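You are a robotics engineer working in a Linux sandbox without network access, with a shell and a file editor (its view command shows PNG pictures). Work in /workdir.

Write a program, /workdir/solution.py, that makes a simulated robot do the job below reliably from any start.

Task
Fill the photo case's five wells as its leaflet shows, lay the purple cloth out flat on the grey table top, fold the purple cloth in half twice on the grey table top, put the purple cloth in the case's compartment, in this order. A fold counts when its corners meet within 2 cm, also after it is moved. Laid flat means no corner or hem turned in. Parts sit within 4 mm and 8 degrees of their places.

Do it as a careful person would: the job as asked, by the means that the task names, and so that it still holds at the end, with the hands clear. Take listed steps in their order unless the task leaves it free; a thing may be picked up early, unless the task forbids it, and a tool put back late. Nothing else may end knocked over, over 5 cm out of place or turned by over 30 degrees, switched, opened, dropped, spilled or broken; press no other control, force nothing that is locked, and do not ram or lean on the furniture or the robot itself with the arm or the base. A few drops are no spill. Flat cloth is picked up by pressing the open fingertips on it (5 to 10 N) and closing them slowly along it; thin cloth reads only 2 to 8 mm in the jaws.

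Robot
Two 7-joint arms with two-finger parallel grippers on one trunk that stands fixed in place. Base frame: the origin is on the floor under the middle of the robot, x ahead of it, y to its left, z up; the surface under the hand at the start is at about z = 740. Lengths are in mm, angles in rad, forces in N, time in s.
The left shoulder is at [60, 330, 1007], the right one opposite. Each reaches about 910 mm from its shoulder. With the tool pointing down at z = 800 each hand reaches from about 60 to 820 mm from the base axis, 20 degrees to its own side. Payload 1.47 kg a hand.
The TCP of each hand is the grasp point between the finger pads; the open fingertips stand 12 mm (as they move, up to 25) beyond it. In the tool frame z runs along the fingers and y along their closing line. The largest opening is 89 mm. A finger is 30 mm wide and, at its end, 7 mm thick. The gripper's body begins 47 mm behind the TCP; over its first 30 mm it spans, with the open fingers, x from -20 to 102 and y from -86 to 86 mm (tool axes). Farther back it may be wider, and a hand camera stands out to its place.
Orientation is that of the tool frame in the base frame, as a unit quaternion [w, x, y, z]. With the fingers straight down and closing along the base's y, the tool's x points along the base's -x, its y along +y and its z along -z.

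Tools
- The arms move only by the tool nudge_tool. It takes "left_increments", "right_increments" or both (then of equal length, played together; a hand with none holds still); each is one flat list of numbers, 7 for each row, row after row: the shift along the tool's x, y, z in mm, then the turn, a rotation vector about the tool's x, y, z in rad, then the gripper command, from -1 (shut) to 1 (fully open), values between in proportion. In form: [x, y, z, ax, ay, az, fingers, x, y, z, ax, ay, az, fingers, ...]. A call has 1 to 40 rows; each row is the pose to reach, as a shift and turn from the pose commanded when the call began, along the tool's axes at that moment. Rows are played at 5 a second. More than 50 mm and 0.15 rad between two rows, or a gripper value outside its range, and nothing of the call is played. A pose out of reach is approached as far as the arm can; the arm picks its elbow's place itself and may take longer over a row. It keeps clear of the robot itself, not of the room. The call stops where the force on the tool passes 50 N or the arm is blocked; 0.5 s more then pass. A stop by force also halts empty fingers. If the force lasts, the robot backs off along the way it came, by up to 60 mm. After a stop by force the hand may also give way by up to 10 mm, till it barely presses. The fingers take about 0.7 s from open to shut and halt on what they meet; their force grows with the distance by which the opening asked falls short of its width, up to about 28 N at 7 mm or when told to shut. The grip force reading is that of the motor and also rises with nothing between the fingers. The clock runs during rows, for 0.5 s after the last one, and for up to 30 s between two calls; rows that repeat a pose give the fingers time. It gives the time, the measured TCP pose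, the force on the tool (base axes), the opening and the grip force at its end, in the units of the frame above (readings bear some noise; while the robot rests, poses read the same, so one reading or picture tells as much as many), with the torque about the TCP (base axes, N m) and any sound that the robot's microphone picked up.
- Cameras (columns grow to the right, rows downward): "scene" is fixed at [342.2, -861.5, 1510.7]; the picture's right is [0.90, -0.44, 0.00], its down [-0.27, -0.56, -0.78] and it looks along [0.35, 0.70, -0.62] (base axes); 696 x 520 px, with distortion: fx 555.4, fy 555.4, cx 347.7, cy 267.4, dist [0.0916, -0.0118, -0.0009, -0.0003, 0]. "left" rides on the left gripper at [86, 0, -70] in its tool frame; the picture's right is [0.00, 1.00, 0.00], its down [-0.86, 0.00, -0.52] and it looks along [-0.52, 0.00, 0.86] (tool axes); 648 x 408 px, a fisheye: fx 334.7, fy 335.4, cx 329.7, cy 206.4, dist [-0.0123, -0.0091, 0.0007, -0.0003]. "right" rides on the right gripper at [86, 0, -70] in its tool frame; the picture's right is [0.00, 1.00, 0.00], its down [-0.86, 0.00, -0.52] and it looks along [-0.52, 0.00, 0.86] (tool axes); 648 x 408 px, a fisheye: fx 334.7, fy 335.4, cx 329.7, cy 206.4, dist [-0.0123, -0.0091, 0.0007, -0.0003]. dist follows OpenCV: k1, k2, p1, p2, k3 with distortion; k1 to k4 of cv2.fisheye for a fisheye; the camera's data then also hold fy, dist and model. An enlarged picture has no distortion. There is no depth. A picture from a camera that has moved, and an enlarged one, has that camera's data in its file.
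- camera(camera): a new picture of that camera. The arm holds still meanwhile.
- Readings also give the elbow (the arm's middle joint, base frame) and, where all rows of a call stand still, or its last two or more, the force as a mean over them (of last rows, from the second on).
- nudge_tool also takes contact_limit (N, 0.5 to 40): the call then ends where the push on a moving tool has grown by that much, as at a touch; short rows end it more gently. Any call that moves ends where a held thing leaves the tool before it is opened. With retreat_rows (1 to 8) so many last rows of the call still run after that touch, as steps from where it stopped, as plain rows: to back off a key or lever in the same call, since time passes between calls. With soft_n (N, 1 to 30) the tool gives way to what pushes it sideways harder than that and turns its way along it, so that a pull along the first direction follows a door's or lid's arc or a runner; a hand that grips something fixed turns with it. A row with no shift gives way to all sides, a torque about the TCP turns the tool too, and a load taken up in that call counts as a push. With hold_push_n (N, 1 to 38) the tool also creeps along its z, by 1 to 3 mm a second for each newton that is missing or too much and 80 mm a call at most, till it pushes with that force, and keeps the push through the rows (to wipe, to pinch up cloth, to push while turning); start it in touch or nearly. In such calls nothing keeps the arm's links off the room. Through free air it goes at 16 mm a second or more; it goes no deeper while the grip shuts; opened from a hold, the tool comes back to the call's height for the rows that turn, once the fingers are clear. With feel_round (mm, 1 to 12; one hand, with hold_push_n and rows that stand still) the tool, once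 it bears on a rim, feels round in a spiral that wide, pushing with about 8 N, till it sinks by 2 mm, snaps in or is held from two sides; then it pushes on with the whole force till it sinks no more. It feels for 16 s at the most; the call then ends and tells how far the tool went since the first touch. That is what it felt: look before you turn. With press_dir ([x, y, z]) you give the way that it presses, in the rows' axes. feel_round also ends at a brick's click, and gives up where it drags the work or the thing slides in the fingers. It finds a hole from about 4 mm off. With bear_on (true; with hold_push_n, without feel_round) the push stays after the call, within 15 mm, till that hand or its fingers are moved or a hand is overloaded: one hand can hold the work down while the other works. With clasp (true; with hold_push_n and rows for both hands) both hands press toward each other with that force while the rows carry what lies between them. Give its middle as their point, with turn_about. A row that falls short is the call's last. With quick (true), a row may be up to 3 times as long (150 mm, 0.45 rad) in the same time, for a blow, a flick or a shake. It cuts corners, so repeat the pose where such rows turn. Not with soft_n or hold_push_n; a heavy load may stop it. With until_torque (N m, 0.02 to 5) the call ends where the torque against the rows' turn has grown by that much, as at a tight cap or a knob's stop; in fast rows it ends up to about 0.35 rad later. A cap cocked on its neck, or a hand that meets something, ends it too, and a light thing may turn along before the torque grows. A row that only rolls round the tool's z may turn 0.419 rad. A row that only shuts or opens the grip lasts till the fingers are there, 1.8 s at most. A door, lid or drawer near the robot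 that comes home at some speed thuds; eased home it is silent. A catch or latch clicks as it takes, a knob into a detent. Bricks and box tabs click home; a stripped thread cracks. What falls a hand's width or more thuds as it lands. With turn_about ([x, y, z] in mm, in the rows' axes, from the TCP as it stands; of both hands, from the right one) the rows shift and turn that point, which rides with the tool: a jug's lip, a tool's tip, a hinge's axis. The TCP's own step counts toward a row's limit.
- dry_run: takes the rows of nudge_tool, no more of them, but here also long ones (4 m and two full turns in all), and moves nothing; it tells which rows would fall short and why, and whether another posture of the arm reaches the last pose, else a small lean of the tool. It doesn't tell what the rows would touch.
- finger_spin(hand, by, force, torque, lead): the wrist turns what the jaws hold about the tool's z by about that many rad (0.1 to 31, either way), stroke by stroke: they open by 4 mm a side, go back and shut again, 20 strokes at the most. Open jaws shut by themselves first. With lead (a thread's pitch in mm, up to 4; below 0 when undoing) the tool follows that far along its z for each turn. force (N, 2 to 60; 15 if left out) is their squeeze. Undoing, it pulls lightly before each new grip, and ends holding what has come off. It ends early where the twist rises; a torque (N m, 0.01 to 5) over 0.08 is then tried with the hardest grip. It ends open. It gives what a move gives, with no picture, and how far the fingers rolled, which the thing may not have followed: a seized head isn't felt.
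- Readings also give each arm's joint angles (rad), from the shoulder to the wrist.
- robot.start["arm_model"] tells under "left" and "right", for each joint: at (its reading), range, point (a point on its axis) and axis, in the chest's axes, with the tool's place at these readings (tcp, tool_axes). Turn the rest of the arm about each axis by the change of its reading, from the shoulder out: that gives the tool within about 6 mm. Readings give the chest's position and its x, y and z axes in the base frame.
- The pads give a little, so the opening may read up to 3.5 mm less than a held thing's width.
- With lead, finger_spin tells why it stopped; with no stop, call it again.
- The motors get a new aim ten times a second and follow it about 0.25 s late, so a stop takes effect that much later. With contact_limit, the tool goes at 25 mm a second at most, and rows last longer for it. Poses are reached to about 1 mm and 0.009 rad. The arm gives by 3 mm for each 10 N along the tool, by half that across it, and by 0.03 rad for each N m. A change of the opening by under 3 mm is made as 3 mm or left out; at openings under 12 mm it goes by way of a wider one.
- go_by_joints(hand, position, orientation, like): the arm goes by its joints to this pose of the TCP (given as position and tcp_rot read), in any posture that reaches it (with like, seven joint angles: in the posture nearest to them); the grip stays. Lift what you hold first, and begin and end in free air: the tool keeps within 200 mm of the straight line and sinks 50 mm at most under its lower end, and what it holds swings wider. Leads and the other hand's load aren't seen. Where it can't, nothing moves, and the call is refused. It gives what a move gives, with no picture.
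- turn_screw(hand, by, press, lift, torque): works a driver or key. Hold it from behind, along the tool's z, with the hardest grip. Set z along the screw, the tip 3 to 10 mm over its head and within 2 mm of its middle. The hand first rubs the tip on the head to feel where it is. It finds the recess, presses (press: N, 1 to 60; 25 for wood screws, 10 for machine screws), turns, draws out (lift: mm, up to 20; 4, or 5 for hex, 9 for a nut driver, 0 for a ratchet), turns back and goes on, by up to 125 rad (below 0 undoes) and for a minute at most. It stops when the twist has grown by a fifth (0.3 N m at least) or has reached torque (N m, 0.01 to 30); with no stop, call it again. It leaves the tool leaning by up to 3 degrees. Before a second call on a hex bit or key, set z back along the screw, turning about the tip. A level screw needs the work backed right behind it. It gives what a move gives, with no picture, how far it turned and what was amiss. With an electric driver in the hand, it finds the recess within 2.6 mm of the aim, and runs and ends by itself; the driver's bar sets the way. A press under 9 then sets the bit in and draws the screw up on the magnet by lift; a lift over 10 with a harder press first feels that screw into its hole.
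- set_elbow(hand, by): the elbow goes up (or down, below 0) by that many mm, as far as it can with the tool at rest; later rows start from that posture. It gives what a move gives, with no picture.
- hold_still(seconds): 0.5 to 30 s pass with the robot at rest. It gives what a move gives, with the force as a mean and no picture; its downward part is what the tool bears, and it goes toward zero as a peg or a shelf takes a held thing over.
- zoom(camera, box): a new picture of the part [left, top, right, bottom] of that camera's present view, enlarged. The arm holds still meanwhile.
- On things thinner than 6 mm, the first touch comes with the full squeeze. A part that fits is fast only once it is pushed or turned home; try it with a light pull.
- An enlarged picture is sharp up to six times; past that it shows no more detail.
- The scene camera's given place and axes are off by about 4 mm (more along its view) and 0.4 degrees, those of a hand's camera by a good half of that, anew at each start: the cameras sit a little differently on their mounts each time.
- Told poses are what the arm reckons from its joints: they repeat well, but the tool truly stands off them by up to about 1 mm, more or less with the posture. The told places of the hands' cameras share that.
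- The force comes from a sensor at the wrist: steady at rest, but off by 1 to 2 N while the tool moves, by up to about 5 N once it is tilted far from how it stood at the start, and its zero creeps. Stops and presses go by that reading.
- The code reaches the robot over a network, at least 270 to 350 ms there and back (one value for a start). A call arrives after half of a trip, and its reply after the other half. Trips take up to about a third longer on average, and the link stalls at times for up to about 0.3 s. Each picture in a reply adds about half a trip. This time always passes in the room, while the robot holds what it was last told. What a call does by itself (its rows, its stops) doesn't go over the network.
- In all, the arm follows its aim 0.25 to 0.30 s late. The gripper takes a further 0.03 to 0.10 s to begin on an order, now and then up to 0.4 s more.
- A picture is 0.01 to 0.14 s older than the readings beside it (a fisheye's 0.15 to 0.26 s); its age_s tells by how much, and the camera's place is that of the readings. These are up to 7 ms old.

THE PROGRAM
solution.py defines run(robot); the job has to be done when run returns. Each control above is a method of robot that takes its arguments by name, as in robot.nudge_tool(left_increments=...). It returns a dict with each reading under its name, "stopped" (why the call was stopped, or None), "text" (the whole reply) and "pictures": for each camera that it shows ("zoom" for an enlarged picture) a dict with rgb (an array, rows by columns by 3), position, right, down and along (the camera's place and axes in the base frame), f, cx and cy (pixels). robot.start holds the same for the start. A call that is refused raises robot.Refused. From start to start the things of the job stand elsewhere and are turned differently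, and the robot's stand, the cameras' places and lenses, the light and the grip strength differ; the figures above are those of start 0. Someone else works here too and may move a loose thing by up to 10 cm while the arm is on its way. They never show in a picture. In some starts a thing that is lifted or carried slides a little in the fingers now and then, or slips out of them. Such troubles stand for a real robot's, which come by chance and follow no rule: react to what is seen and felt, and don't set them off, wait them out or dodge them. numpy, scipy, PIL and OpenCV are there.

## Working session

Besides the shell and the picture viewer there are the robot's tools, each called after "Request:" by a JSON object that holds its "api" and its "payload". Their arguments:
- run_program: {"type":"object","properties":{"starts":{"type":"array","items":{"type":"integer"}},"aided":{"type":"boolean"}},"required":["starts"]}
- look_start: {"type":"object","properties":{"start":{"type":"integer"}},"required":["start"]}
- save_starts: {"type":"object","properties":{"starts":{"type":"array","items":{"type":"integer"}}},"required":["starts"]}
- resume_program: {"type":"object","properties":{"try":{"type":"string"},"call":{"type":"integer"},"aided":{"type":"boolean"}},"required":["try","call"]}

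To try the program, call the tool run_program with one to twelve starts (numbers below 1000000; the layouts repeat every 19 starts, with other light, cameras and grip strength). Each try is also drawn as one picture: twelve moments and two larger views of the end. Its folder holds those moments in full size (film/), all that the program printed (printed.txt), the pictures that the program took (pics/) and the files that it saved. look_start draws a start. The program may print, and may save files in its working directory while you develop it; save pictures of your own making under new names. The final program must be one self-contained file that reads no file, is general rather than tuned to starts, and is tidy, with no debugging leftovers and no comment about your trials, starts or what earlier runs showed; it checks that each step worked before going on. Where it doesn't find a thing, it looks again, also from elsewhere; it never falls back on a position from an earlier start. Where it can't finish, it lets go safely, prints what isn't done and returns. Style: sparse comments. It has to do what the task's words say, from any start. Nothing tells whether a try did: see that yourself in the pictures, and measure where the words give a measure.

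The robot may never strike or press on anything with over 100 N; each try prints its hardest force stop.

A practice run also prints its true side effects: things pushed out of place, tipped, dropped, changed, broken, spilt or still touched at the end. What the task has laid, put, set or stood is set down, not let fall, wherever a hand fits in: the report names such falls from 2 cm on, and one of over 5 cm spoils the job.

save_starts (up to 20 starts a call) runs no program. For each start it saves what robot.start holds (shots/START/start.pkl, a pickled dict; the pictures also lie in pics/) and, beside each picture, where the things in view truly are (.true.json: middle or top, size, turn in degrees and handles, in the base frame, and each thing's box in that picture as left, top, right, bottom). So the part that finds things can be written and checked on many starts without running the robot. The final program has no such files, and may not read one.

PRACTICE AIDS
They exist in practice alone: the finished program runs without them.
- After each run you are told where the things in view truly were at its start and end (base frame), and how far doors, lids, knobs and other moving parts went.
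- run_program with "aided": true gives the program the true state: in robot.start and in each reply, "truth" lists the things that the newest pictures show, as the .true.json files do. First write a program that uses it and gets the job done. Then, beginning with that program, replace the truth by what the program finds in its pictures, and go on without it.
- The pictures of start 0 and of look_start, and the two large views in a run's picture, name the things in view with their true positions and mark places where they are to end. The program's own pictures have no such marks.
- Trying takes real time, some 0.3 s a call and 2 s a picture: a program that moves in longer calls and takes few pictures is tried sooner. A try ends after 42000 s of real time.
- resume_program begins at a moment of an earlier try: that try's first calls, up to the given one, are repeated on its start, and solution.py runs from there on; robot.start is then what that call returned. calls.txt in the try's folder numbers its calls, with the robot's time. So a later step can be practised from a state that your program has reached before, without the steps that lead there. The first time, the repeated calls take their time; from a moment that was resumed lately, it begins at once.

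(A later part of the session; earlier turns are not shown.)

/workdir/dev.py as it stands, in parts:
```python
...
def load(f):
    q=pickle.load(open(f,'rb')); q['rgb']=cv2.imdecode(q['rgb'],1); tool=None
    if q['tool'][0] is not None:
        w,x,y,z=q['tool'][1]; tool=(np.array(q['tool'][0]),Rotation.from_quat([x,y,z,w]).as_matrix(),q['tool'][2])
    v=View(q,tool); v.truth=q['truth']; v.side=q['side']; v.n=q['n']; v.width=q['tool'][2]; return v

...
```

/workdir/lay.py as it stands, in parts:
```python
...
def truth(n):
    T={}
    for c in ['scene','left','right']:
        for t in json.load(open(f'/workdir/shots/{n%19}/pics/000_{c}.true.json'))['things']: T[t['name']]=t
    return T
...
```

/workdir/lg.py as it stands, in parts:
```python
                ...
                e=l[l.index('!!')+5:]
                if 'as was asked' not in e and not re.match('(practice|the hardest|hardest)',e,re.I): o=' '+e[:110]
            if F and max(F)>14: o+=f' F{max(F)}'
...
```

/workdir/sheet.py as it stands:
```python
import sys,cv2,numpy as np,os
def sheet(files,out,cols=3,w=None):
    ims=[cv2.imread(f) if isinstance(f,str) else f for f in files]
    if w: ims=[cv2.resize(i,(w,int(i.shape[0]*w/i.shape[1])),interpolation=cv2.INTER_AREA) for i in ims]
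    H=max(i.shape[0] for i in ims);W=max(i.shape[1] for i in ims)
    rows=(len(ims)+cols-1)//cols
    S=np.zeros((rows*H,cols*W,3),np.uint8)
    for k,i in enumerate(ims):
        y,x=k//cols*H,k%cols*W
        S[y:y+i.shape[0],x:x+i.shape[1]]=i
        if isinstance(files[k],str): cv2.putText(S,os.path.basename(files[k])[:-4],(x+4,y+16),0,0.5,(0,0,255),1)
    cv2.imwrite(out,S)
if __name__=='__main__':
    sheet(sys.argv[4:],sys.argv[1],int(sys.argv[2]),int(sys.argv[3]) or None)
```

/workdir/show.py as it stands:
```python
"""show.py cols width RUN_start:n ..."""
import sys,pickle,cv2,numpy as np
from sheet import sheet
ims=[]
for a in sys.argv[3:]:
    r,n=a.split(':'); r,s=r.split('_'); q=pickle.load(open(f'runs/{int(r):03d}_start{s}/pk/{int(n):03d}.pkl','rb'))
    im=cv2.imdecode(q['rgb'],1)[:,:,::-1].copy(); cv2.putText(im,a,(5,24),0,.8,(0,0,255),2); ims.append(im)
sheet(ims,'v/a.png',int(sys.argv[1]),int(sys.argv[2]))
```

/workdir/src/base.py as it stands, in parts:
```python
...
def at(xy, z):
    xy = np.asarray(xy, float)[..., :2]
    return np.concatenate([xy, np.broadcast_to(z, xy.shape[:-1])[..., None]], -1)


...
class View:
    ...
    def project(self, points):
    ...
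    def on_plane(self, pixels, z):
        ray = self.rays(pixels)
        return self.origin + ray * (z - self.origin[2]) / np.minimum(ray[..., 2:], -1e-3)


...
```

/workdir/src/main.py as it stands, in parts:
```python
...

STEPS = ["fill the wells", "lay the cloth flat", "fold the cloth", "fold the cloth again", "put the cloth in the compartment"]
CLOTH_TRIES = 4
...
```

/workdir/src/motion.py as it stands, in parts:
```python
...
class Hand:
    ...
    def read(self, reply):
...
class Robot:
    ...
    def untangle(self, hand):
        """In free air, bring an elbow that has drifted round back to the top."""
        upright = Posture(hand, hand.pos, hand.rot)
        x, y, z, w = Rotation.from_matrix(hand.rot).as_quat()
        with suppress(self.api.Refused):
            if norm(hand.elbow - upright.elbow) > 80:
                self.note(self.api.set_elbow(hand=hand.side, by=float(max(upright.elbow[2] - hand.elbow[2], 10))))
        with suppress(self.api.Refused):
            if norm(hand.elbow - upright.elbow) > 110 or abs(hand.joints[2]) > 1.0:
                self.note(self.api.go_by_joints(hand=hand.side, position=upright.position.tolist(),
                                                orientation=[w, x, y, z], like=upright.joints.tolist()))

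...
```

View /workdir/v/a.png

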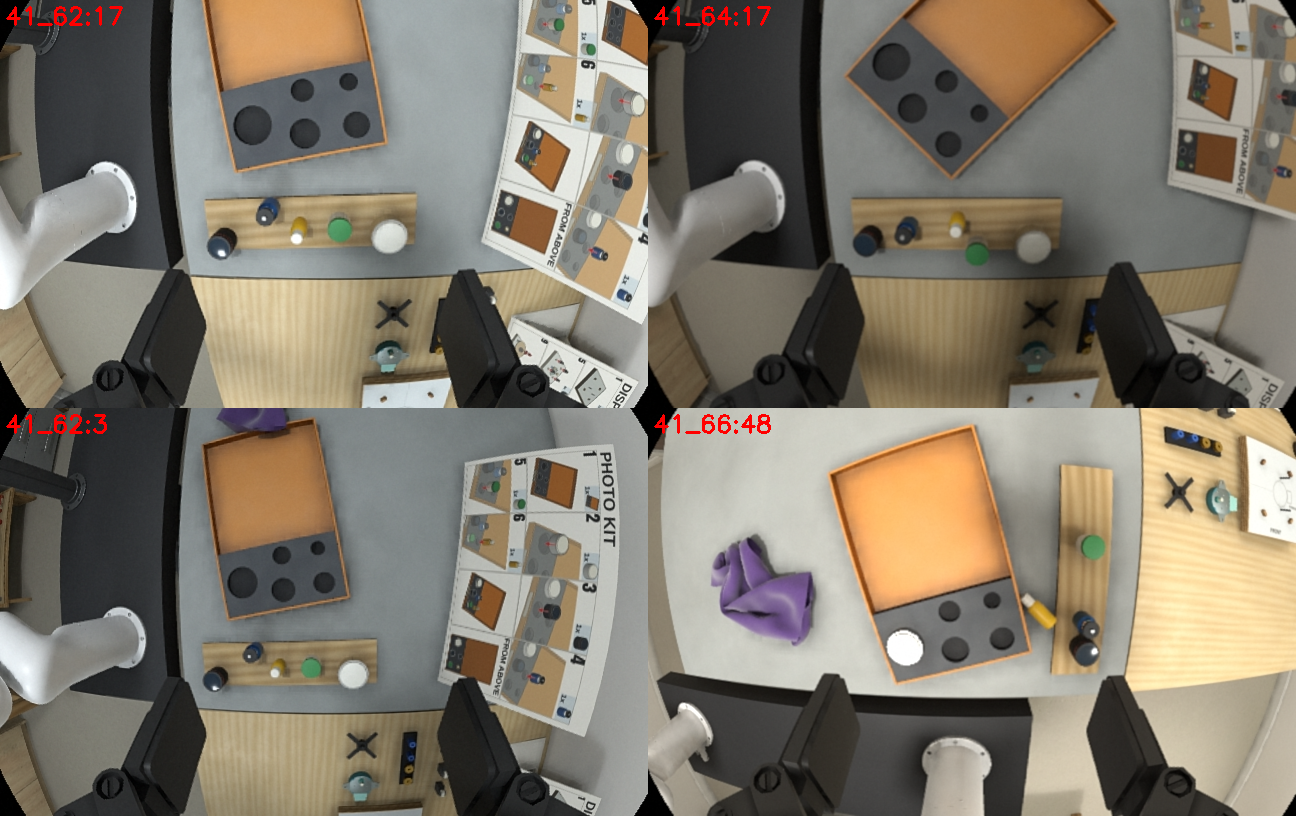

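```bash
cd /workdir; f() { grep -v "^\[" runs/041_start$1/log.txt | sed 's/\.0\b//g; s/, /,/g' | cut -c1-150; }; echo == 61; f 61 | grep -A100 "inspect lens spray" | head -14; grep -n "grasp" runs/041_start61/log.txt | sed -n 5p; ./lx 041_start61 106 112 260; echo == 68; f 68 | grep "seated\|inspect\|stand" | sed -n 1,32p; echo == 59; f 59 | tail -22; echo == 65; f 65 | tail -22
```

```text
== 61
  inspect lens spray [377.2,-310.2,750.8] 88.8 86.2 [378,-309,751]
  grasp [377.6,-304,766] -93.2 22 9.4 40
  spotted lens spray [376.4,-309.5,751] 90 68.2
  inspect lens spray [377,-310.1,750.6] 88.1 83.7 [378,-309,751]
  grasp [377.4,-304,765.8] -93.5 22 9.4 40
  spotted lens spray [376.5,-309.5,751] 90 69.5
  inspect lens spray [376.9,-310.3,750.5] 88.2 84.4 [378,-309,751]
  grasp [377.3,-304.1,765.7] -93.5 22 9.5 40
  spotted lens spray [375.5,-309.3,751] 90 69.7
  inspect lens spray [376.9,-310.4,750.5] 88.3 83.5 [378,-309,751]
  grasp [377.3,-304.3,765.7] -93.5 22 9.5 40
  spotted lens spray [378.6,-309.5,760.9] 110 69.5
  inspect lens spray [377.1,-310.1,750.5] 88 82.3 [378,-309,751]
  grasp [377.5,-303.9,765.7] -93.6 22 9.3 40
152:  grasp [377.6, -304.0, 766.0] -93.2 22.0 9.4 40.0
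[106] zoom {camera: right,box: [219,48,444,270]}
  inspect lens spray [377,-310,750] 88 86 [378,-309,751]
  grasp [377,-304,766] -93 22 9.4 40
[107] {right: 13} t=190 R[377,-304,822] F[-1.5,-0.1,0.5] w39 q[0.3,-0.1,-0.1,2.7,-0.5,0.8,-0.8]
[108] {right: 13,contact_limit: 5} t=193 R[378,-303,768] F[-1.4,0,0.5] w39 q[0.3,0,-0.1,2.7,-0.6,0.7,-0.7] !! ["stopped in row 13 (right hand): touch
[109] {right: 4} t=195 R[377,-303,838] F[-1.4,0.3,0] w39 q[0.3,-0.2,-0.1,2.6,-0.5,0.9,-0.9]
[110] {right: 14} t=199 R[414,-211,1127] F[-1,0.2,-0.1] w88 q[0.2,-0.6,0.1,2.2,-0,1.3,0.3]
[111] camera {camera: right}
  spotted lens spray [376,-309,751] 90 68
[112] {right: 8} t=202 R[364,-307,866] F[-0.1,0.4,0.5] w88 q[0.1,-0.4,0,2.8,0,0.8,0.3]
== 68
  inspect puck light [579.3,-443.1,766.1] 0.3 81.9 [579,-443,765]
  seated? puck light [0.5,-0.7,2.1] 0.2 67.2
  inspect macro lens [327.8,-436.6,769.1] 0.5 93.1 [327,-437,768]
  seated? puck light [0.6,-1,2.7] 0 70
  seated? macro lens [0.6,-0.3,2.7] 0.1 89.1
  inspect ball head [391.3,-430.5,777.3] 0.1 82 [391,-431,777]
  seated? puck light [0.4,-0.8,1.7] 0.1 73.3
  seated? macro lens [0.5,-0.4,1.8] 0.1 92.3
  seated? ball head [0.6,-0.7,0.6] 0.6 75.3
  inspect putty pot [502.7,-420,767.9] 0.2 85.7 [503,-420,767]
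  inspect putty pot [556.5,-405.1,768.4] 0.2 88.2 [556,-405,767]
  seated? puck light [0.4,-0.7,1.4] 0.2 70.6
  seated? macro lens [0.4,-0.4,1] 0 89.2
  seated? ball head [0.8,-0.7,-0.1] 0.5 78.1
  seated? putty pot [1.5,1,2.5] 0.1 89.4
  inspect lens spray [449.4,-354.3,752.8] 85.6 83.1 [449,-354,751]
  stand at [370,-35,740] -240 63.4 20.9
  inspect lens spray [370.6,-36.2,771.6] 0.2 87.1 [370,-37,771]
  seated? puck light [0.5,-0.7,2.1] 0.2 69.4
  seated? macro lens [0.5,-0.2,2] 0.1 89.5
  seated? ball head [0.6,-0.3,-1.3] 0.5 81.3
  seated? putty pot [1.5,1.2,2.9] 0 92.1
  seated? lens spray [0.3,1.2,4] 0 90.4
  seated? puck light [0.9,-4.7,2.8] 0 69.8
  seated? macro lens [1.7,-1.3,0.1] 0.3 43.7
  seated? ball head [0,-4,-6.2] 1 53.2
  seated? putty pot [1.4,-2.3,4.5] 0.2 91.7
  seated? lens spray [0.1,-2.8,4.8] 0 92.3
  inspect puck light [366.6,-152.3,769.3] 0.7 79.5 [366,-153,768]
  seated? puck light [0.9,-1.1,2.2] 0.1 69.5
  seated? macro lens [2.5,-0.7,3.4] 0.2 43.1
  seated? puck light [0.4,-0.2,1.7] 0.2 61.8
== 59
   true [[598,-148,756],[592,-149,746],[590,-141,747],[595,-144,755]] 0.27 759 d [12,8,10,5,14,11]
  room [649.5,-106] [477.5,-257.1] 9.9 [528.3,-243]
  room [649.5,-106] [477.5,-257.2] 10 [528.4,-242.8]
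  inside -10.4
  oblong [166.2,168.9,171,173.3] 2 2.1969 -2.1969
PHASE check
  seated? puck light [-0.3,2.5,0.9] 0.1 70.9
  seated? macro lens [0.4,3.5,-0.7] 0 81.6
  seated? ball head [-0,3,1.8] 0.9 33.7
  seated? putty pot [0.9,3.7,1.4] 0.1 93.9
  seated? lens spray [-0.4,3.3,1.5] 0 93.6
  room [649.5,-106] [477.8,-257.3] 10 [528.6,-243.1]
  seated? puck light [-0.7,2.6,0.7] 0.2 70.4
  seated? macro lens [0,3.7,0.7] 0.2 88.4
  seated? ball head [0.8,4.2,0.8] 0.5 82.4
  seated? putty pot [0.5,3.7,0.9] 0.1 92.8
  seated? lens spray [-0.5,3.1,0.3] 0.1 88.6
  spotted putty pot [365.8,-347.5,784] 0 69.8
  spotted ball head [363.2,-279.5,789.9] 68 40.1
  spotted macro lens [769.3,361.3,765] 68 39.2
STOPPED the right hand cannot get a view of [769. 361. 765.]
END 5 898.1
== 65
  span 274.4 [2.3,2.9]
   true [[748,140,860],[727,294,1081],[707,-10,1073],[725,8,1112]] 0.12 1119 d [270,305,47,285,264,288]
  way 2.1 [('l',[731,289],90),('r',[730,11],270)] 180 -> [335,140] 180 [[10,10,10,0,0],[32,20,10,10,0]]
  w [2.3,2.9]
   true [[623,166,748],[370,281,792],[351,-16,789],[381,9,816]] 0.43 824 d [281,298,47,296,330,273]
Traceback (most recent call last):
  File "solution.py",line 1967,in run
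    job.work()
    ~~~~~~~~^^
  File "solution.py",line 1938,in work
    shape = self.fold_and_stow(self.lay_flat(folder.survey()))
                               ~~~~~~~~~~~~~^^^^^^^^^^^^^^^^^
  File "solution.py",line 1904,in lay_flat
    shape = folder.flatten(shape)
  File "solution.py",line 1755,in flatten
    shape = self.survey()
  File "solution.py",line 1556,in survey
    say("survey",shape.centre,shape.share * 100,[(t.corner.round().tolist(),round(t.flaw,1)) for t in shape.tips],[round(length_of(e)) for e in shape.
                  ^^^^^^^^^^^^
AttributeError: 'Silhouette' object has no attribute 'centre'

END 1 393
```

```bash
cd /workdir; grep inspect runs/041_start68/log.txt | tail -8 | cut -c1-70; ./lx 041_start65 178 200 230 | grep -v "^   true"; python3 show.py 3 500 41_65:191 41_65:193 41_65:194 41_65:195 41_65:196 41_65:197 2>&1 | tail -1; ls runs/041_start65/pk | tail -8
```

```text
  inspect putty pot [556.5, -405.1, 768.4] 0.2 88.2 [556.0, -405.0, 76
  inspect lens spray [449.4, -354.3, 752.8] 85.6 83.1 [449.0, -354.0, 
  inspect lens spray [370.6, -36.2, 771.6] 0.2 87.1 [370.0, -37.0, 771
  inspect puck light [366.6, -152.3, 769.3] 0.7 79.5 [366.0, -153.0, 7
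  inspect ball head [426.0, -209.8, 781.0] 0.4 67.8 [425.0, -210.0, 78
  inspect ball head [425.8, -210.9, 780.8] 1.4 68.3 [426.0, -211.0, 78
  inspect ball head [425.7, -210.1, 780.6] 3.8 53.9 [426.0, -211.0, 78
  inspect putty pot [393.8, -289.9, 771.4] 8.8 65.7 [395.0, -290.0, 77
[178] {left: 4,right: 4} t=343 L[615,136,1138] F[-0.2,-0.6,0.5] w88 q[0.7,0.1,-0.3,1.6,-0.2,1,0.4] R[390,-290,1027] F[-0.4,0.6,0.2] w49 q[0.3,-0.5,-0.1,2.3,-0.1,1.3,-0.5]
[179] camera {camera: left}
[180] zoom {camera: left,box: [200,51,458,307]}
survey [659,148] 30 [([688,2],3.9),([744,202],3.9),([718,310],3.4),([578,248],0),([593,-12],2.9)] [271,77,322,202]
  way 17 [('l',[597,229],-267),('r',[622,7],245)] -173 -> [335,150] 180 [[0,0,10,10,10,0,0],[0,10,32,20,10,10,0]]
[181] {left: 22,right: 22} t=354 L[596,228,833] F[-0.5,-0.5,0.4] w49 q[0.4,0.4,-0.2,1.9,0.1,0.8,-1.4] R[622,6.2,831] F[-0.3,0.5,0.7] w49 q[0.5,0.8,0,1.3,-0,1.1,-0.6]
[182] {left: 15,right: 15,contact_limit: 5} t=358 L[596,228,764] F[-0.6,-0.4,1.2] w49 q[0.4,0.6,-0.2,1.9,0.2,0.7,-1.4] R[623,6.5,765] F[-0.3,0.4,1.5] w50 q[0.5,0.9,0,1.3,-0,0.9,-0.6] !! ["stopped in row 15 (right hand): touch
[183] {left: 9,right: 9,hold_push_n: 8} t=362 L[599,228,765] F[0.9,-0.4,8.4] w2.3 q[0.4,0.6,-0.2,1.9,0.2,0.7,-1.4] R[625,7,766] F[-0.2,-0.4,9] w2.9 q[0.5,0.9,0,1.3,-0,0.9,-0.6]
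  pinched [2.3,2.9]
[184] {left: 2,right: 2} t=364 L[593,229,775] F[-0.5,-0.6,0.3] w2.3 q[0.4,0.5,-0.2,1.9,0.2,0.7,-1.4] R[619,6.1,773] F[-0.3,0.4,0.2] w2.9 q[0.5,0.9,0,1.3,-0,1,-0.6]
[185] {left: 13,right: 13} t=367 L[727,259,1090] F[-0.4,-0.7,0.3] w2.3 q[0.2,0.7,-0.2,0.8,0.1,1.5,-1.5] R[718,33,1092] F[-0.7,-0.3,0.2] w2.9 q[0.4,0.6,0.2,1.1,-0.1,0.9,-1]
  w [2.3,2.9]
[186] {left: 31,right: 31,contact_limit: 3} t=370 L[726,289,1090] F[-0.5,-2.9,0.3] w2.3 q[0.2,0.6,-0.2,0.8,0.1,1.5,-1.6] R[717,3.8,1092] F[-0.2,2,0.6] w2.9 q[0.3,0.5,0.2,1.2,-0.1,0.9,-1.1] !! ["stopped in row 10 (right hand): touc
  span 274 [2.3,2.9]
  way 2.1 [('l',[731,289],90),('r',[730,11],270)] 180 -> [335,140] 180 [[10,10,10,0,0],[32,20,10,10,0]]
[187] {left: 20,right: 20} t=375 L[370,275,801] F[-0.3,-0.9,0.5] w2.3 q[0.3,-0.2,-0.1,2.8,-0,0.5,-1.4] R[367,1.4,801] F[-0.4,0.7,0.1] w2.9 q[0.6,0.2,0.3,2.5,-0.3,0.4,-0.5]
  w [2.3,2.9]
[188] {left: 9,right: 9,contact_limit: 6} t=378 L[335,276,787] F[-0.5,-1.2,0.4] w2.3 q[0.3,-0.2,-0.1,2.9,-0.1,0.5,-1.3] R[335,2.7,788] F[-0.5,1.3,0.5] w2.9 q[0.6,0.2,0.3,2.4,-0.1,0.6,-0.6]
[189] {left: 2,right: 2} t=380 L[335,276,787] F[-0.5,-0.4,0.5] w49 q[0.3,-0.2,-0.1,2.9,-0.1,0.5,-1.3] R[335,2.5,787] F[-0.3,0.5,0.4] w49 q[0.6,0.2,0.3,2.4,-0.1,0.6,-0.6]
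[190] {left: 4,right: 4} t=382 L[335,277,857] F[-0.3,-0.4,0.4] w49 q[0.3,-0.5,-0.1,2.8,-0.1,0.8,-1.3] R[335,2.6,857] F[-0.4,0.5,0.4] w49 q[0.5,0,0.4,2.3,-0,0.8,-0.7]
[191] {left: 13,right: 13} t=386 L[441,138,1138] F[-0.4,-0.6,0.4] w88 q[-0,-0.5,0.5,2.1,0.1,1.1,0.4] R[391,-289,1028] F[-0.4,0.6,0.2] w49 q[0.1,-0.5,-0,2.3,-0,1.3,-0.6]
[192] camera {camera: left}
[193] {left: 12,right: 12} t=390 L[388,370,1027] F[-0.2,-0.5,0.5] w88 q[-0.2,-0.5,0.1,2.3,0,1.3,0.3] R[368,-260,1139] F[-0.1,-0.1,0.1] w88 q[-0.2,-0.8,0.4,2.3,-0,1.3,0.9]
[194] camera {camera: right}
[195] zoom {camera: right,box: [255,156,373,274]}
Traceback (most recent call last):
  File "solution.py",line 1967,in run
    job.work()
    ~~~~~~~~^^
  File "solution.py",line 1938,in work
    shape = self.fold_and_stow(self.lay_flat(folder.survey()))
                               ~~~~~~~~~~~~~^^^^^^^^^^^^^^^^^
  File "solution.py",line 1904,in lay_flat
    shape = folder.flatten(shape)
  File "solution.py",line 1755,in flatten
    shape = self.survey()
  File "solution.py",line 1556,in survey
    say("survey",shape.centre,shape.share * 100,[(t.corner.round().tolist(),round(t.flaw,1)) for t in shape.tips],[round(length_of(e)) for e in shape.edges])
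                  ^^^^^^^^^^^^
AttributeError: 'Silhouette' object has no attribute 'centre'

[196] {left: 5,right: 5} t=393 L[390,369,1027] F[-0.4,-0.4,0.4] w88 q[-0.2,-0.5,0.1,2.3,0,1.3,0.2] R[390,-290,1026] F[-0.4,0.5,0.2] w88 q[-0.2,-0.5,0.3,2.3,0.1,1.3,0.9]
END 1 393
FileNotFoundError: [Errno 2] No such file or directory: 'runs/041_start65/pk/191.pkl'
162.pkl
163.pkl
177.pkl
179.pkl
180.pkl
192.pkl
194.pkl
195.pkl
```

```bash
cd /workdir; python3 show.py 3 560 41_65:180 41_65:192 41_65:194; cat surveys.py
```

```text
"""surveys.py RUNGLOB size [first last]: one row per start"""
exec(open('dev.py').read())
rows=[]; S=int(sys.argv[2]); sl=slice(*map(int,sys.argv[3:5])) if len(sys.argv)>4 else slice(int(sys.argv[3]),None) if len(sys.argv)>3 else slice(None)
for d in sorted(sum((glob.glob(f'runs/{g}') for g in sys.argv[1].split(',')),[]),key=lambda d:(d[5:8],int(d.split('start')[-1]))):
    ims=[]; L=open(d+'/log.txt').read().split('\n')
    for a,l in zip(L,L[1:]):
        if not l.startswith('survey'): continue
        v=load(f"{d}/pk/{int(a[1:a.index(']')]):03d}.pkl")
        c=v.on_plane(v.size/2,742)[:2]; r=max(norm(v.on_plane(v.size*[0,.5],742)[:2]-c),150)
        g=np.linspace(r,-r,2*S); P=at(np.dstack(np.meshgrid(c[0]+g,c[1]+g,indexing='ij')),742)
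        im=cv2.remap(v.rgb[:,:,::-1].copy(),np.float32(v.project(P)),None,cv2.INTER_LINEAR); im=np.uint8(255*(im/255)**0.8)
        if 'purple cloth' in v.truth:
            for q in v.truth['purple cloth']['own_corners']: cv2.circle(im,(int(S-(q[1]-c[1])/r*S),int(S-(q[0]-c[0])/r*S)),4,(0,255,0),-1)
        im=cv2.resize(im,(S,S),interpolation=cv2.INTER_AREA); cv2.putText(im,f"{d.split('start')[-1]}:{v.n}",(2,12),0,.45,(0,0,255),1); ims.append(im)
    rows.append(ims[sl])
n=max(map(len,rows)); rows=[r+[np.zeros((S,S,3),np.uint8)]*(n-len(r)) for r in rows]
cv2.imwrite('v/a.png',np.hstack([np.vstack(r) for r in rows]) if len(rows)>n else np.vstack([np.hstack(r) for r in rows]))
```

View /workdir/v/a.png

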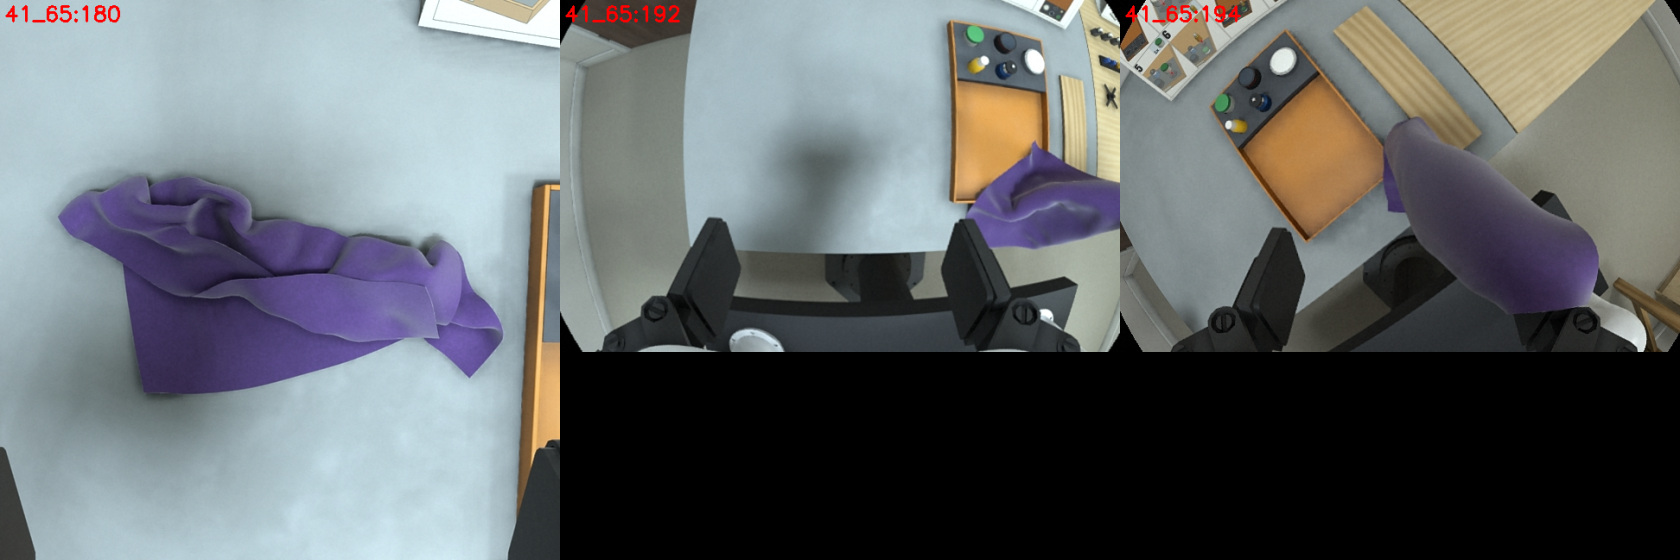

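```bash
cd /workdir; python3 surveys.py '041_start57,041_start59,041_start60,041_start63,041_start65,041_start67' 150 0 13; for s in 57 ; do grep -v "^\[" runs/041_start$s/log.txt | sed -n '/PHASE/,$p' | grep "way\|room\|span\|pinched" | sed 's/\.0\b//g; s/, /,/g; s/\[\[[0-9]*,[0-9]*,[0-9]*,[0-9]*,.*//' | head -40; done; grep "real=" runs/041_start*/log.txt | awk -F'[:/ ]' '{print $2}' | uniq -c | head -0; for s in 57 59 60 63 67; do tail -3 runs/041_start$s/log.txt | grep -o "real=[0-9./]* t=[0-9.]*"; done
```

```text
  way 19.9 [('r',[417,51],85),('l',[410,202],146)] 3 -> [680,180] 345 
  pinched [3.2,6.8]
  span 162.9 [3.2,2]
  way 1 [('r',[276,203],435),('l',[319,364],435)] 345 -> [680,120] 345 
  way 10.9 [('r',[616,-11],-150),('l',[499,238],171)] 25 -> [680,180] 345 
  pinched [16.8,2]
  span 264.2 [1.6,2]
  way 0.4 [('r',[264,151],255),('l',[331,411],435)] 345 -> [680,170] 345 
  room [695.5,-12] [677.8,-60.4] 91.9 [565.3,91.8]
  way 13.3 [('l',[513,368],241),('r',[424,130],261)] -200 -> [320,285] 180 
  pinched [5.6,6]
  span 272.6 [2.3,2]
  way 5.7 [('l',[716,422],270),('r',[714,145],270)] 180 -> [320,285] 180 
  way 11 [('l',[306,416],-267),('r',[318,152],-88)] -177 -> [320,285] 180 
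  pinched [5.2,2]
  span 267.1 [2.3,2]
  way 5.5 [('l',[714,420],90),('r',[714,149],270)] 180 -> [320,285] 180 
  way 21.5 [('l',[597,125],87),('r',[321,151],-86)] 85 -> [320,285] 180 
  pinched [6,3.2]
  span 275.1 [2,2.3]
  way 5.6 [('l',[715,425],270),('r',[715,146],270)] 180 -> [320,280] 180 
  room [695.5,-12] [677.9,-60.6] 91.9 [424.5,269]
  way 14.1 [('r',[521,126],74),('l',[521,410],112)] 0 -> [665,285] 0 
  pinched [5.2,2.3]
  span 300.3 [2,2.3]
  way 8.9 [('r',[270,133],90),('l',[272,437],90)] 0 -> [665,285] 0 
  way 19.7 [('l',[673,137],88),('r',[381,160],266)] 86 -> [320,285] 180 
  pinched [2,4.8]
  span 274.4 [2,1.6]
  way 5.6 [('l',[716,424],270),('r',[710,145],270)] 180 -> [320,280] 180 
  way 33.4 [('l',[554,416],167),('r',[306,154],-82)] -223 -> [320,285] 180 
  pinched [5.6,10]
  span 390.5 [2.3,2]
  pinched [2.9]
  way 0 [('l',[388,311],-189)] -99 -> [410,-25] 255 
  way 23.7 [('r',[371,-16],-191),('l',[528,-22],-173)] -92 -> [665,285] 0 
  pinched [2.9,4]
  span 175.6 [2.9,2.3]
  way 2.5 [('r',[269,196],-90),('l',[272,375],-90)] 0 -> [425,-95] 270 
  way 26.5 [('l',[338,41],262),('r',[332,-101],-269)] -182 -> [320,285] 180 
real=3.7/6916 t=1534.3
real=3.8/3351 t=898.1
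real=4.2/3749 t=1018.2
real=6.5/13622 t=3046.7
real=3.3/7574 t=1832.5
```

View /workdir/v/a.png

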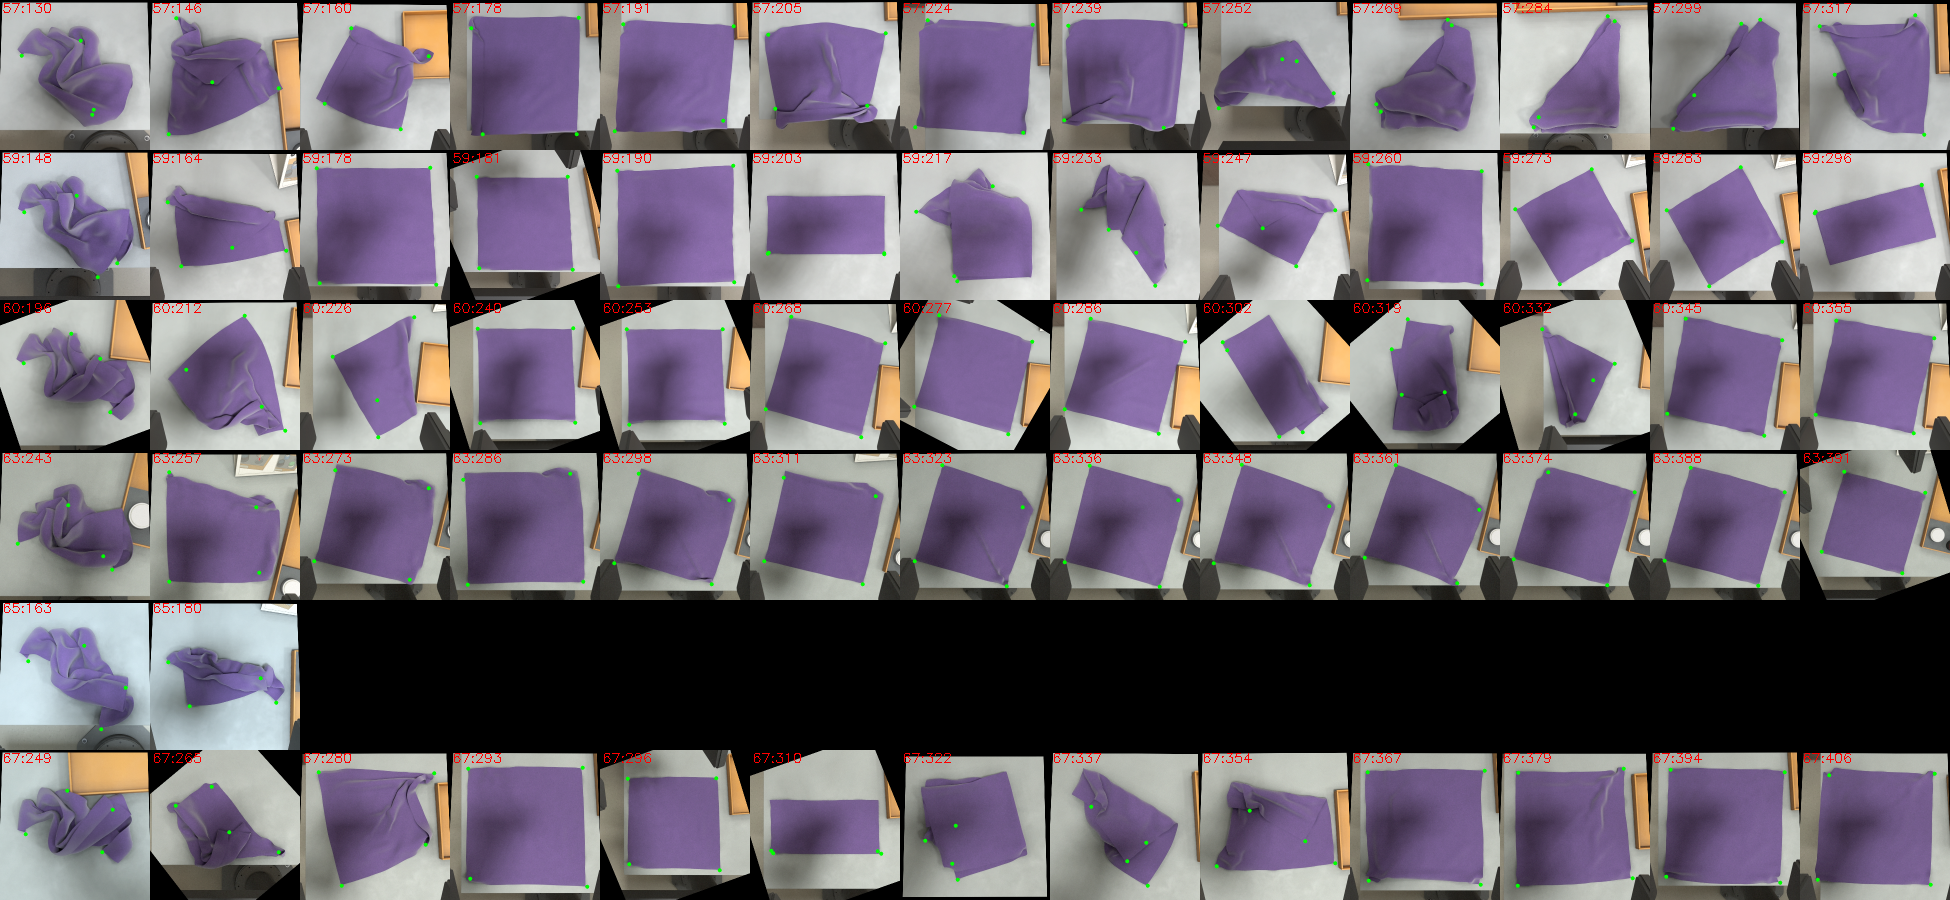

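```bash
cd /workdir; cat > folds.py <<'E'
"""folds.py RUNGLOB : one line per fold/stow attempt"""
import sys,glob,re,numpy as np
for d in sorted(sum((glob.glob('runs/'+g) for g in sys.argv[1].split(',')),[])):
    L=open(d+'/log.txt').read().split('\n'); n=0; cur=None; out=[]; rounds=0
    for l in L:
        if l.startswith('['):
            n=int(l[1:l.index(']')])
            if cur is not None and '!!' in l and 'as was asked' not in l and 'stopped' in l: cur.append('!'+('left' if 'left the tool' in l else l[l.index('stopped'):][:70]))
            if cur is not None and ('set_elbow' in l or 'go_by' in l): cur.append('E')
        elif l.startswith('PHASE'):
            if cur: out.append(' '.join(cur))
            k={'fold the cloth':'F1','fold the cloth again':'  F2','put the cloth in the compartment':'    ST'}.get(l[6:])
            cur=[f'{k}@{n}'+(f' r{rounds}' if k=='F1' else '')] if k else None; rounds=0
        elif l.startswith('survey') and cur is None: rounds+=1
        elif l.startswith(('STOPPED','END','Trace')): 
            if cur: out.append(' '.join(cur))
            cur=None; out.append(l+(f' r{rounds}' if rounds else ''))
        elif cur is not None:
            s=l.strip().replace('.0,',',').replace('.0]',']').replace(', ',',').replace("'",'')
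            if s.startswith('way'): cur.append(re.sub(r' \[\[.*','',s[4:]) if len(sys.argv)>2 else s.split()[1])
            elif s.startswith(('pinched','w ','scooped')): cur.append(s[0]+s.split()[1])
            elif s.startswith('stow'): cur.append(' '.join(s.split()[1:4]))
            elif s.startswith('true'): true=s
            elif s.startswith('survey'): cur.append(f'>{n}'); sv=1
            elif s.startswith(('oblong','inside')): cur.append(re.sub(r'\.\d+','',s).replace('oblong ','o'))
            if s.startswith('true') and cur[-1].startswith('>'): cur.append('d'+s.split(' d ')[1]+' top'+s.split()[3][:3])
    if cur: out.append(' '.join(cur))
    print('==',d[5:]); print('\n'.join(out))
E
python3 folds.py '041_start59,041_start60,041_start63,041_start67' 1
```

```text
== 041_start59
F1@190 r5 1.0 [(r,[435,-56],93),(l,[419,237],93)] 3 -> [560,95] 0 E p[2.2,2.2] w[2.2,2.2] >203 d[4,343,3,340,340,343] top753 o[167,170,339,343] 2 3 -2
  F2@203 2.2 [(r,[552,95],-181),(l,[426,96],-1)] -91 -> [485,-35] 270 p[2.2,2.2] w[2.2,2.2] >217 d[161,13,219,174,174,211] top787 o[151,189,190,264] 25 25 -44 o[151,189,190,264] 25 25 -44
F1@283 r5 0.9 [(r,[582,-35],-59),(l,[429,215],-239)] -149 -> [395,50] 195 p[2.2,2.2] w[2.2,2.2] >296 d[340,7,343,5,339,343] top750 o[168,170,340,343] 2 2 -4
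  F2@296 2.9 [(l,[401,50],16),(r,[522,84],-164)] -74 -> [485,-30] 285 p[4,2.5] w[2.5,2.5] >309 d[13,11,8,6,10,15] top760 o[167,168,169,172] 2 2 -3
    ST@309 0.0 right -78 s2.9 w[2.9] >327 d[12,8,10,5,14,11] top759 inside -10 o[166,168,171,173] 2 2 -2
STOPPED the right hand cannot get a view of [769. 361. 765.]
END 5 898.1
== 041_start60
F1@289 r8 1.5 [(r,[533,95],-104),(l,[603,378],-104)] -14 -> [440,160] 300 E p[7.2,1.9] w[1.9,1.9] >302 d[28,345,73,342,373,313] top770 o[169,171,340,352] 10 10 -12
F1@355 r4 1.6 [(r,[534,93],-100),(l,[586,385],-100)] -10 -> [440,160] 300 p[4.3,4.3] w[1.9,1.9] >367 d[37,321,37,338,333,330] top760 o[167,171,336,341] 3 3 -5
  F2@367 5.3 [(r,[435,168],120),(l,[372,276],-60)] 30 -> [380,180] 300 E E p[4.3,3.6] w[3.6,3.6] >382 d[10,10,9,16,16,10] top760 o[166,166,170,172] 2 3 -3
    ST@382 2.8 right -60 s3.1 w[2.9] >398 d[5,9,5,13,11,9] top775
STOPPED the case was not found
END 4 1018.2
== 041_start63
F1@400 r14 1.2 [(r,[427,-2],73),(l,[514,280],73)] -17 -> [560,145] 0 p[2.2,2.2] w[2.2,2.2] >412 d[7,342,7,343,337,348] top753 o[169,171,339,347] 2 5 -6
  F2@412 3.7 [(r,[553,145],-179),(l,[425,143],1)] -89 -> [500,25] 285 p[2.2,2.2] w[2.2,2.2] >426 d[219,176,48,8,52,212] top777 o[161,163,203,244] 7 6 -26 o[161,163,203,244] 7 6 -26
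F1@616 r14 1.2 [(r,[483,20],-107),(l,[568,306],-107)] -17 -> [560,145] 0 p[2.2,2.2] w[2.2,2.2] >628 d[335,32,341,17,356,319] top764 o[162,175,335,363] 4 8 -24
F1@714 r6 1.2 [(r,[468,-3],-119),(l,[611,258],61)] -29 -> [560,145] 0 p[2.2,2.2] w[2.2,2.2] >726 d[342,7,344,4,348,338] top752 o[170,171,341,341] 2 2 -4
  F2@726 3.7 [(l,[424,144],360),(r,[554,143],180)] 270 -> [500,25] 285 p[6.1,3.2] w[2.2,3.2] >740 d[36,77,64,85,101,73] top773 o[165,167,179,192] 7 7 -23 o[165,167,179,192] 7 7 -23
F1@963 r16 1.2 [(r,[478,26],74),(l,[559,314],74)] -16 -> [560,145] 0 E p[2.2,2.2] w[2.2,2.2] >976 d[18,333,27,309,335,307] top759 o[168,170,339,346] 3 3 -10
  F2@976 3.7 [(l,[424,146],360),(r,[551,145],180)] 270 -> [500,25] 285 E p[6.8,2.2] w[3.2,2.2] >991 d[14,14,26,32,10,31] top778 o[166,169,170,175] 4 4 -7
    ST@991 3.1 right -74 s3.2 w[2.2] >1009 d[15,11,22,28,11,22] top786
STOPPED the case was not found
END 4 3046.7
== 041_start67
F1@296 r5 1.0 [(r,[442,67],-91),(l,[445,361],89)] -1 -> [515,205] 0 E E p[2,2] w[2,2] >310 d[340,12,336,14,347,329] top753 o[167,169,338,339] 3 3 -4
  F2@310 4.2 [(r,[383,203],-179),(l,[508,206],-179)] -89 -> [500,145] 285 p[4.3,6.6] w[2,2.7] >322 d[34,71,68,108,102,76] top772 o[164,167,183,207] 10 10 -18 o[164,167,183,207] 10 10 -18
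STOPPED the cloth would not lie flat r25
END 1 1832.5 r25
```

```bash
cd /workdir; for a in "59 203 217" "59 296 309" "60 367 382" "63 412 426" "63 726 740" "63 976 991" "67 310 322"; do set -- $a; echo == $a; ./lx 041_start$1 $2 $(($3-4)) 250 | grep "true\|hold_push" | sed 's/ q\[[^]]*\]//g' | cut -c1-150; done; ./lx 041_start60 289 298 250 | grep "true\|hold_push"| sed 's/ q\[[^]]*\]//g';  ./lx 041_start60 355 367 250 | grep "true\|hold_push"| sed 's/ q\[[^]]*\]//g'
```

```text
== 59 203 217
   true [[410,264,743],[408,267,744],[406,-76,741],[409,-76,741]] 0.51 753 d [4,343,3,340,340,343]
[208] {right: 9,left: 9,hold_push_n: 8} t=482 L[423,94,768] F[0.6,0.9,7.9] w2.2 R[554,96,766] F[-1.6,-1.1,9.5] w2.2
   true [[407,251,744],[407,242,742],[416,-62,741],[423,-69,741]] 0.46 760 d [9,304,10,320,313,311]
   true [[528,223,741],[400,137,742],[391,127,741],[595,51,741]] 0.3 799 d [154,13,218,185,167,213]
== 59 296 309
   true [[501,253,748],[585,-76,748],[583,-76,741],[497,256,746]] 0.52 750 d [340,7,343,5,339,343]
[300] {left: 9,right: 9,hold_push_n: 8} t=788 L[395,46,769] F[0.5,1.3,9.1] w4 R[523,85,766] F[-1.4,0.8,7.9] w2.5
   true [[505,234,748],[586,-52,748],[585,-53,741],[499,238,746]] 0.46 761 d [297,7,303,7,298,303]
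   true [[528,160,749],[527,145,741],[524,157,742],[526,160,747]] 0.22 799 d [17,12,6,3,9,16]
== 60 367 382
   true [[216,207,751],[242,182,741],[520,343,741],[508,378,743]] 0.5 760 d [37,321,37,338,333,330]
[373] {right: 9,left: 9,hold_push_n: 8} t=939 L[373,275,766] F[0.2,-0.4,8.3] w3.6 R[435,170,766] F[-0.8,-1,7.5] w4.3
   true [[235,214,756],[235,213,741],[506,336,741],[492,369,743]] 0.45 762 d [15,298,36,300,298,301]
   true [[353,383,764],[358,379,744],[352,354,752],[371,363,741]] 0.24 792 d [21,27,24,35,31,21]
== 63 412 426
   true [[407,313,742],[412,318,744],[410,-24,741],[406,-30,741]] 0.52 753 d [7,342,7,343,337,348]
[417] {right: 9,left: 9,hold_push_n: 8} t=1055 L[422,143,768] F[-0.6,0.6,8.4] w2.2 R[554,147,766] F[-1.6,-1.5,9.2] w2.2
   true [[426,296,741],[440,310,748],[419,-11,742],[414,-10,741]] 0.44 768 d [21,322,5,306,307,321]
   true [[372,168,741],[577,240,748],[434,137,742],[382,171,743]] 0.27 796 d [217,176,62,11,69,207]
== 63 726 740
   true [[406,-29,743],[406,313,747],[408,319,745],[407,-25,743]] 0.52 752 d [342,7,344,4,348,338]
[731] {left: 9,right: 9,hold_push_n: 8} t=2089 L[422,141,768] F[-0.9,0.1,7.6] w6.1 R[555,144,766] F[-1.7,-0.1,8.7] w3.2
   true [[412,-13,744],[406,290,747],[412,304,746],[415,-13,743]] 0.46 763 d [303,15,317,3,317,303]
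   true [[377,148,742],[389,182,741],[455,201,754],[461,128,743]] 0.24 800 d [36,70,74,86,95,90]
== 63 976 991
   true [[406,314,747],[423,312,753],[416,-21,749],[422,5,743]] 0.5 759 d [18,333,27,309,335,307]
[982] {left: 9,right: 9,hold_push_n: 8} t=2956 L[421,145,768] F[-1.1,-0.5,8] w6.8 R[552,146,766] F[-1.4,-0.3,8.3] w2.2
   true [[419,294,750],[434,290,756],[421,-4,750],[429,23,742]] 0.44 764 d [17,294,29,271,298,267]
   true [[374,175,746],[386,183,750],[384,170,741],[401,148,742]] 0.23 797 d [15,16,28,38,12,39]
== 67 310 322
   true [[361,30,741],[363,370,741],[371,377,746],[369,41,741]] 0.49 753 d [340,12,336,14,347,329]
[314] {right: 9,left: 9,hold_push_n: 8} t=659 L[516,204,769] F[-0.7,-0.8,8.1] w6.6 R[381,205,768] F[0.9,1.1,8.6] w4.3
   true [[353,58,741],[369,353,741],[384,368,746],[376,47,741]] 0.46 762 d [295,22,321,25,312,306]
   true [[361,270,743],[396,286,741],[435,319,741],[464,274,741]] 0.26 791 d [39,51,54,103,89,69]
[294] {right: 9,left: 9,hold_push_n: 8} t=673 L[605,378,765] F[0.1,-0.4,7.8] w1.9 R[534,97,766] F[-1.2,0.1,7.8] w7.2
   true [[469,449,741],[756,365,743],[666,29,741],[382,112,741]] 0.88 772 d [299,348,296,348,464,452]
   true [[498,403,741],[477,388,741],[214,165,741],[201,228,741]] 0.49 791 d [26,345,64,345,371,319]
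   true [[365,108,752],[689,38,753],[749,372,756],[427,443,744]] 0.97 756 d [331,339,330,341,466,482]
[359] {right: 9,left: 9,hold_push_n: 8} t=883 L[587,384,766] F[0.4,-0.3,8.2] w4.3 R[535,95,766] F[-1,0,7.4] w4.3
   true [[386,99,750],[670,45,753],[735,380,754],[447,440,744]] 0.87 765 d [289,341,294,346,448,454]
   true [[202,229,747],[227,198,741],[510,363,741],[495,400,741]] 0.46 790 d [40,328,40,339,336,336]
   true [[216,207,751],[242,182,741],[520,343,741],[508,378,743]] 0.5 760 d [37,321,37,338,333,330]
```

```bash
cd /workdir; cat > crop.py <<'E'
"""crop.py cols size RUN_start:n:corner[:radius] ... top-down crops round true corners, contrast-boosted"""
exec(open('dev.py').read())
from sheet import sheet
ims=[]; S=int(sys.argv[2])
for a in sys.argv[3:]:
    r,n,k,*rad=a.split(':'); r,s=r.split('_'); v=load(f'runs/{int(r):03d}_start{s}/pk/{int(n):03d}.pkl')
    C=np.array(v.truth['purple cloth']['own_corners']); c=np.array(v.truth['purple cloth']['centre']) if k=='c' else C[int(k)]; R=float(rad[0]) if rad else 70
    g=np.linspace(R,-R,S); P=at(np.dstack(np.meshgrid(c[0]+g,c[1]+g,indexing='ij')),744)
    im=cv2.remap(v.rgb[:,:,::-1].copy(),np.float32(v.project(P)),None,cv2.INTER_CUBIC).astype(np.float32)
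    im=np.uint8(np.clip(1.3*im+2.0*(im-cv2.GaussianBlur(im,(0,0),6)),0,255))
    for q in C:
        p=v.on_plane(v.project(q),744); u=(int(S/2-(p[1]-c[1])/R*S/2),int(S/2-(p[0]-c[0])/R*S/2)); cv2.circle(im,u,2,(0,255,0),-1); cv2.putText(im,str(int(q[2]-740)),u,0,.45,(0,120,0),1)
    cv2.putText(im,a,(4,14),0,.5,(0,0,255),1); ims.append(im)
sheet(ims,'v/a.png',int(sys.argv[1]),S)
E
python3 crop.py 4 400 41_63:286:c:190 41_63:336:c:220 41_60:355:c:210 41_60:367:c:210 41_67:394:c:190 41_67:406:c:190 41_59:203:c:190 41_63:412:c:190
```

```text
(no output)
```

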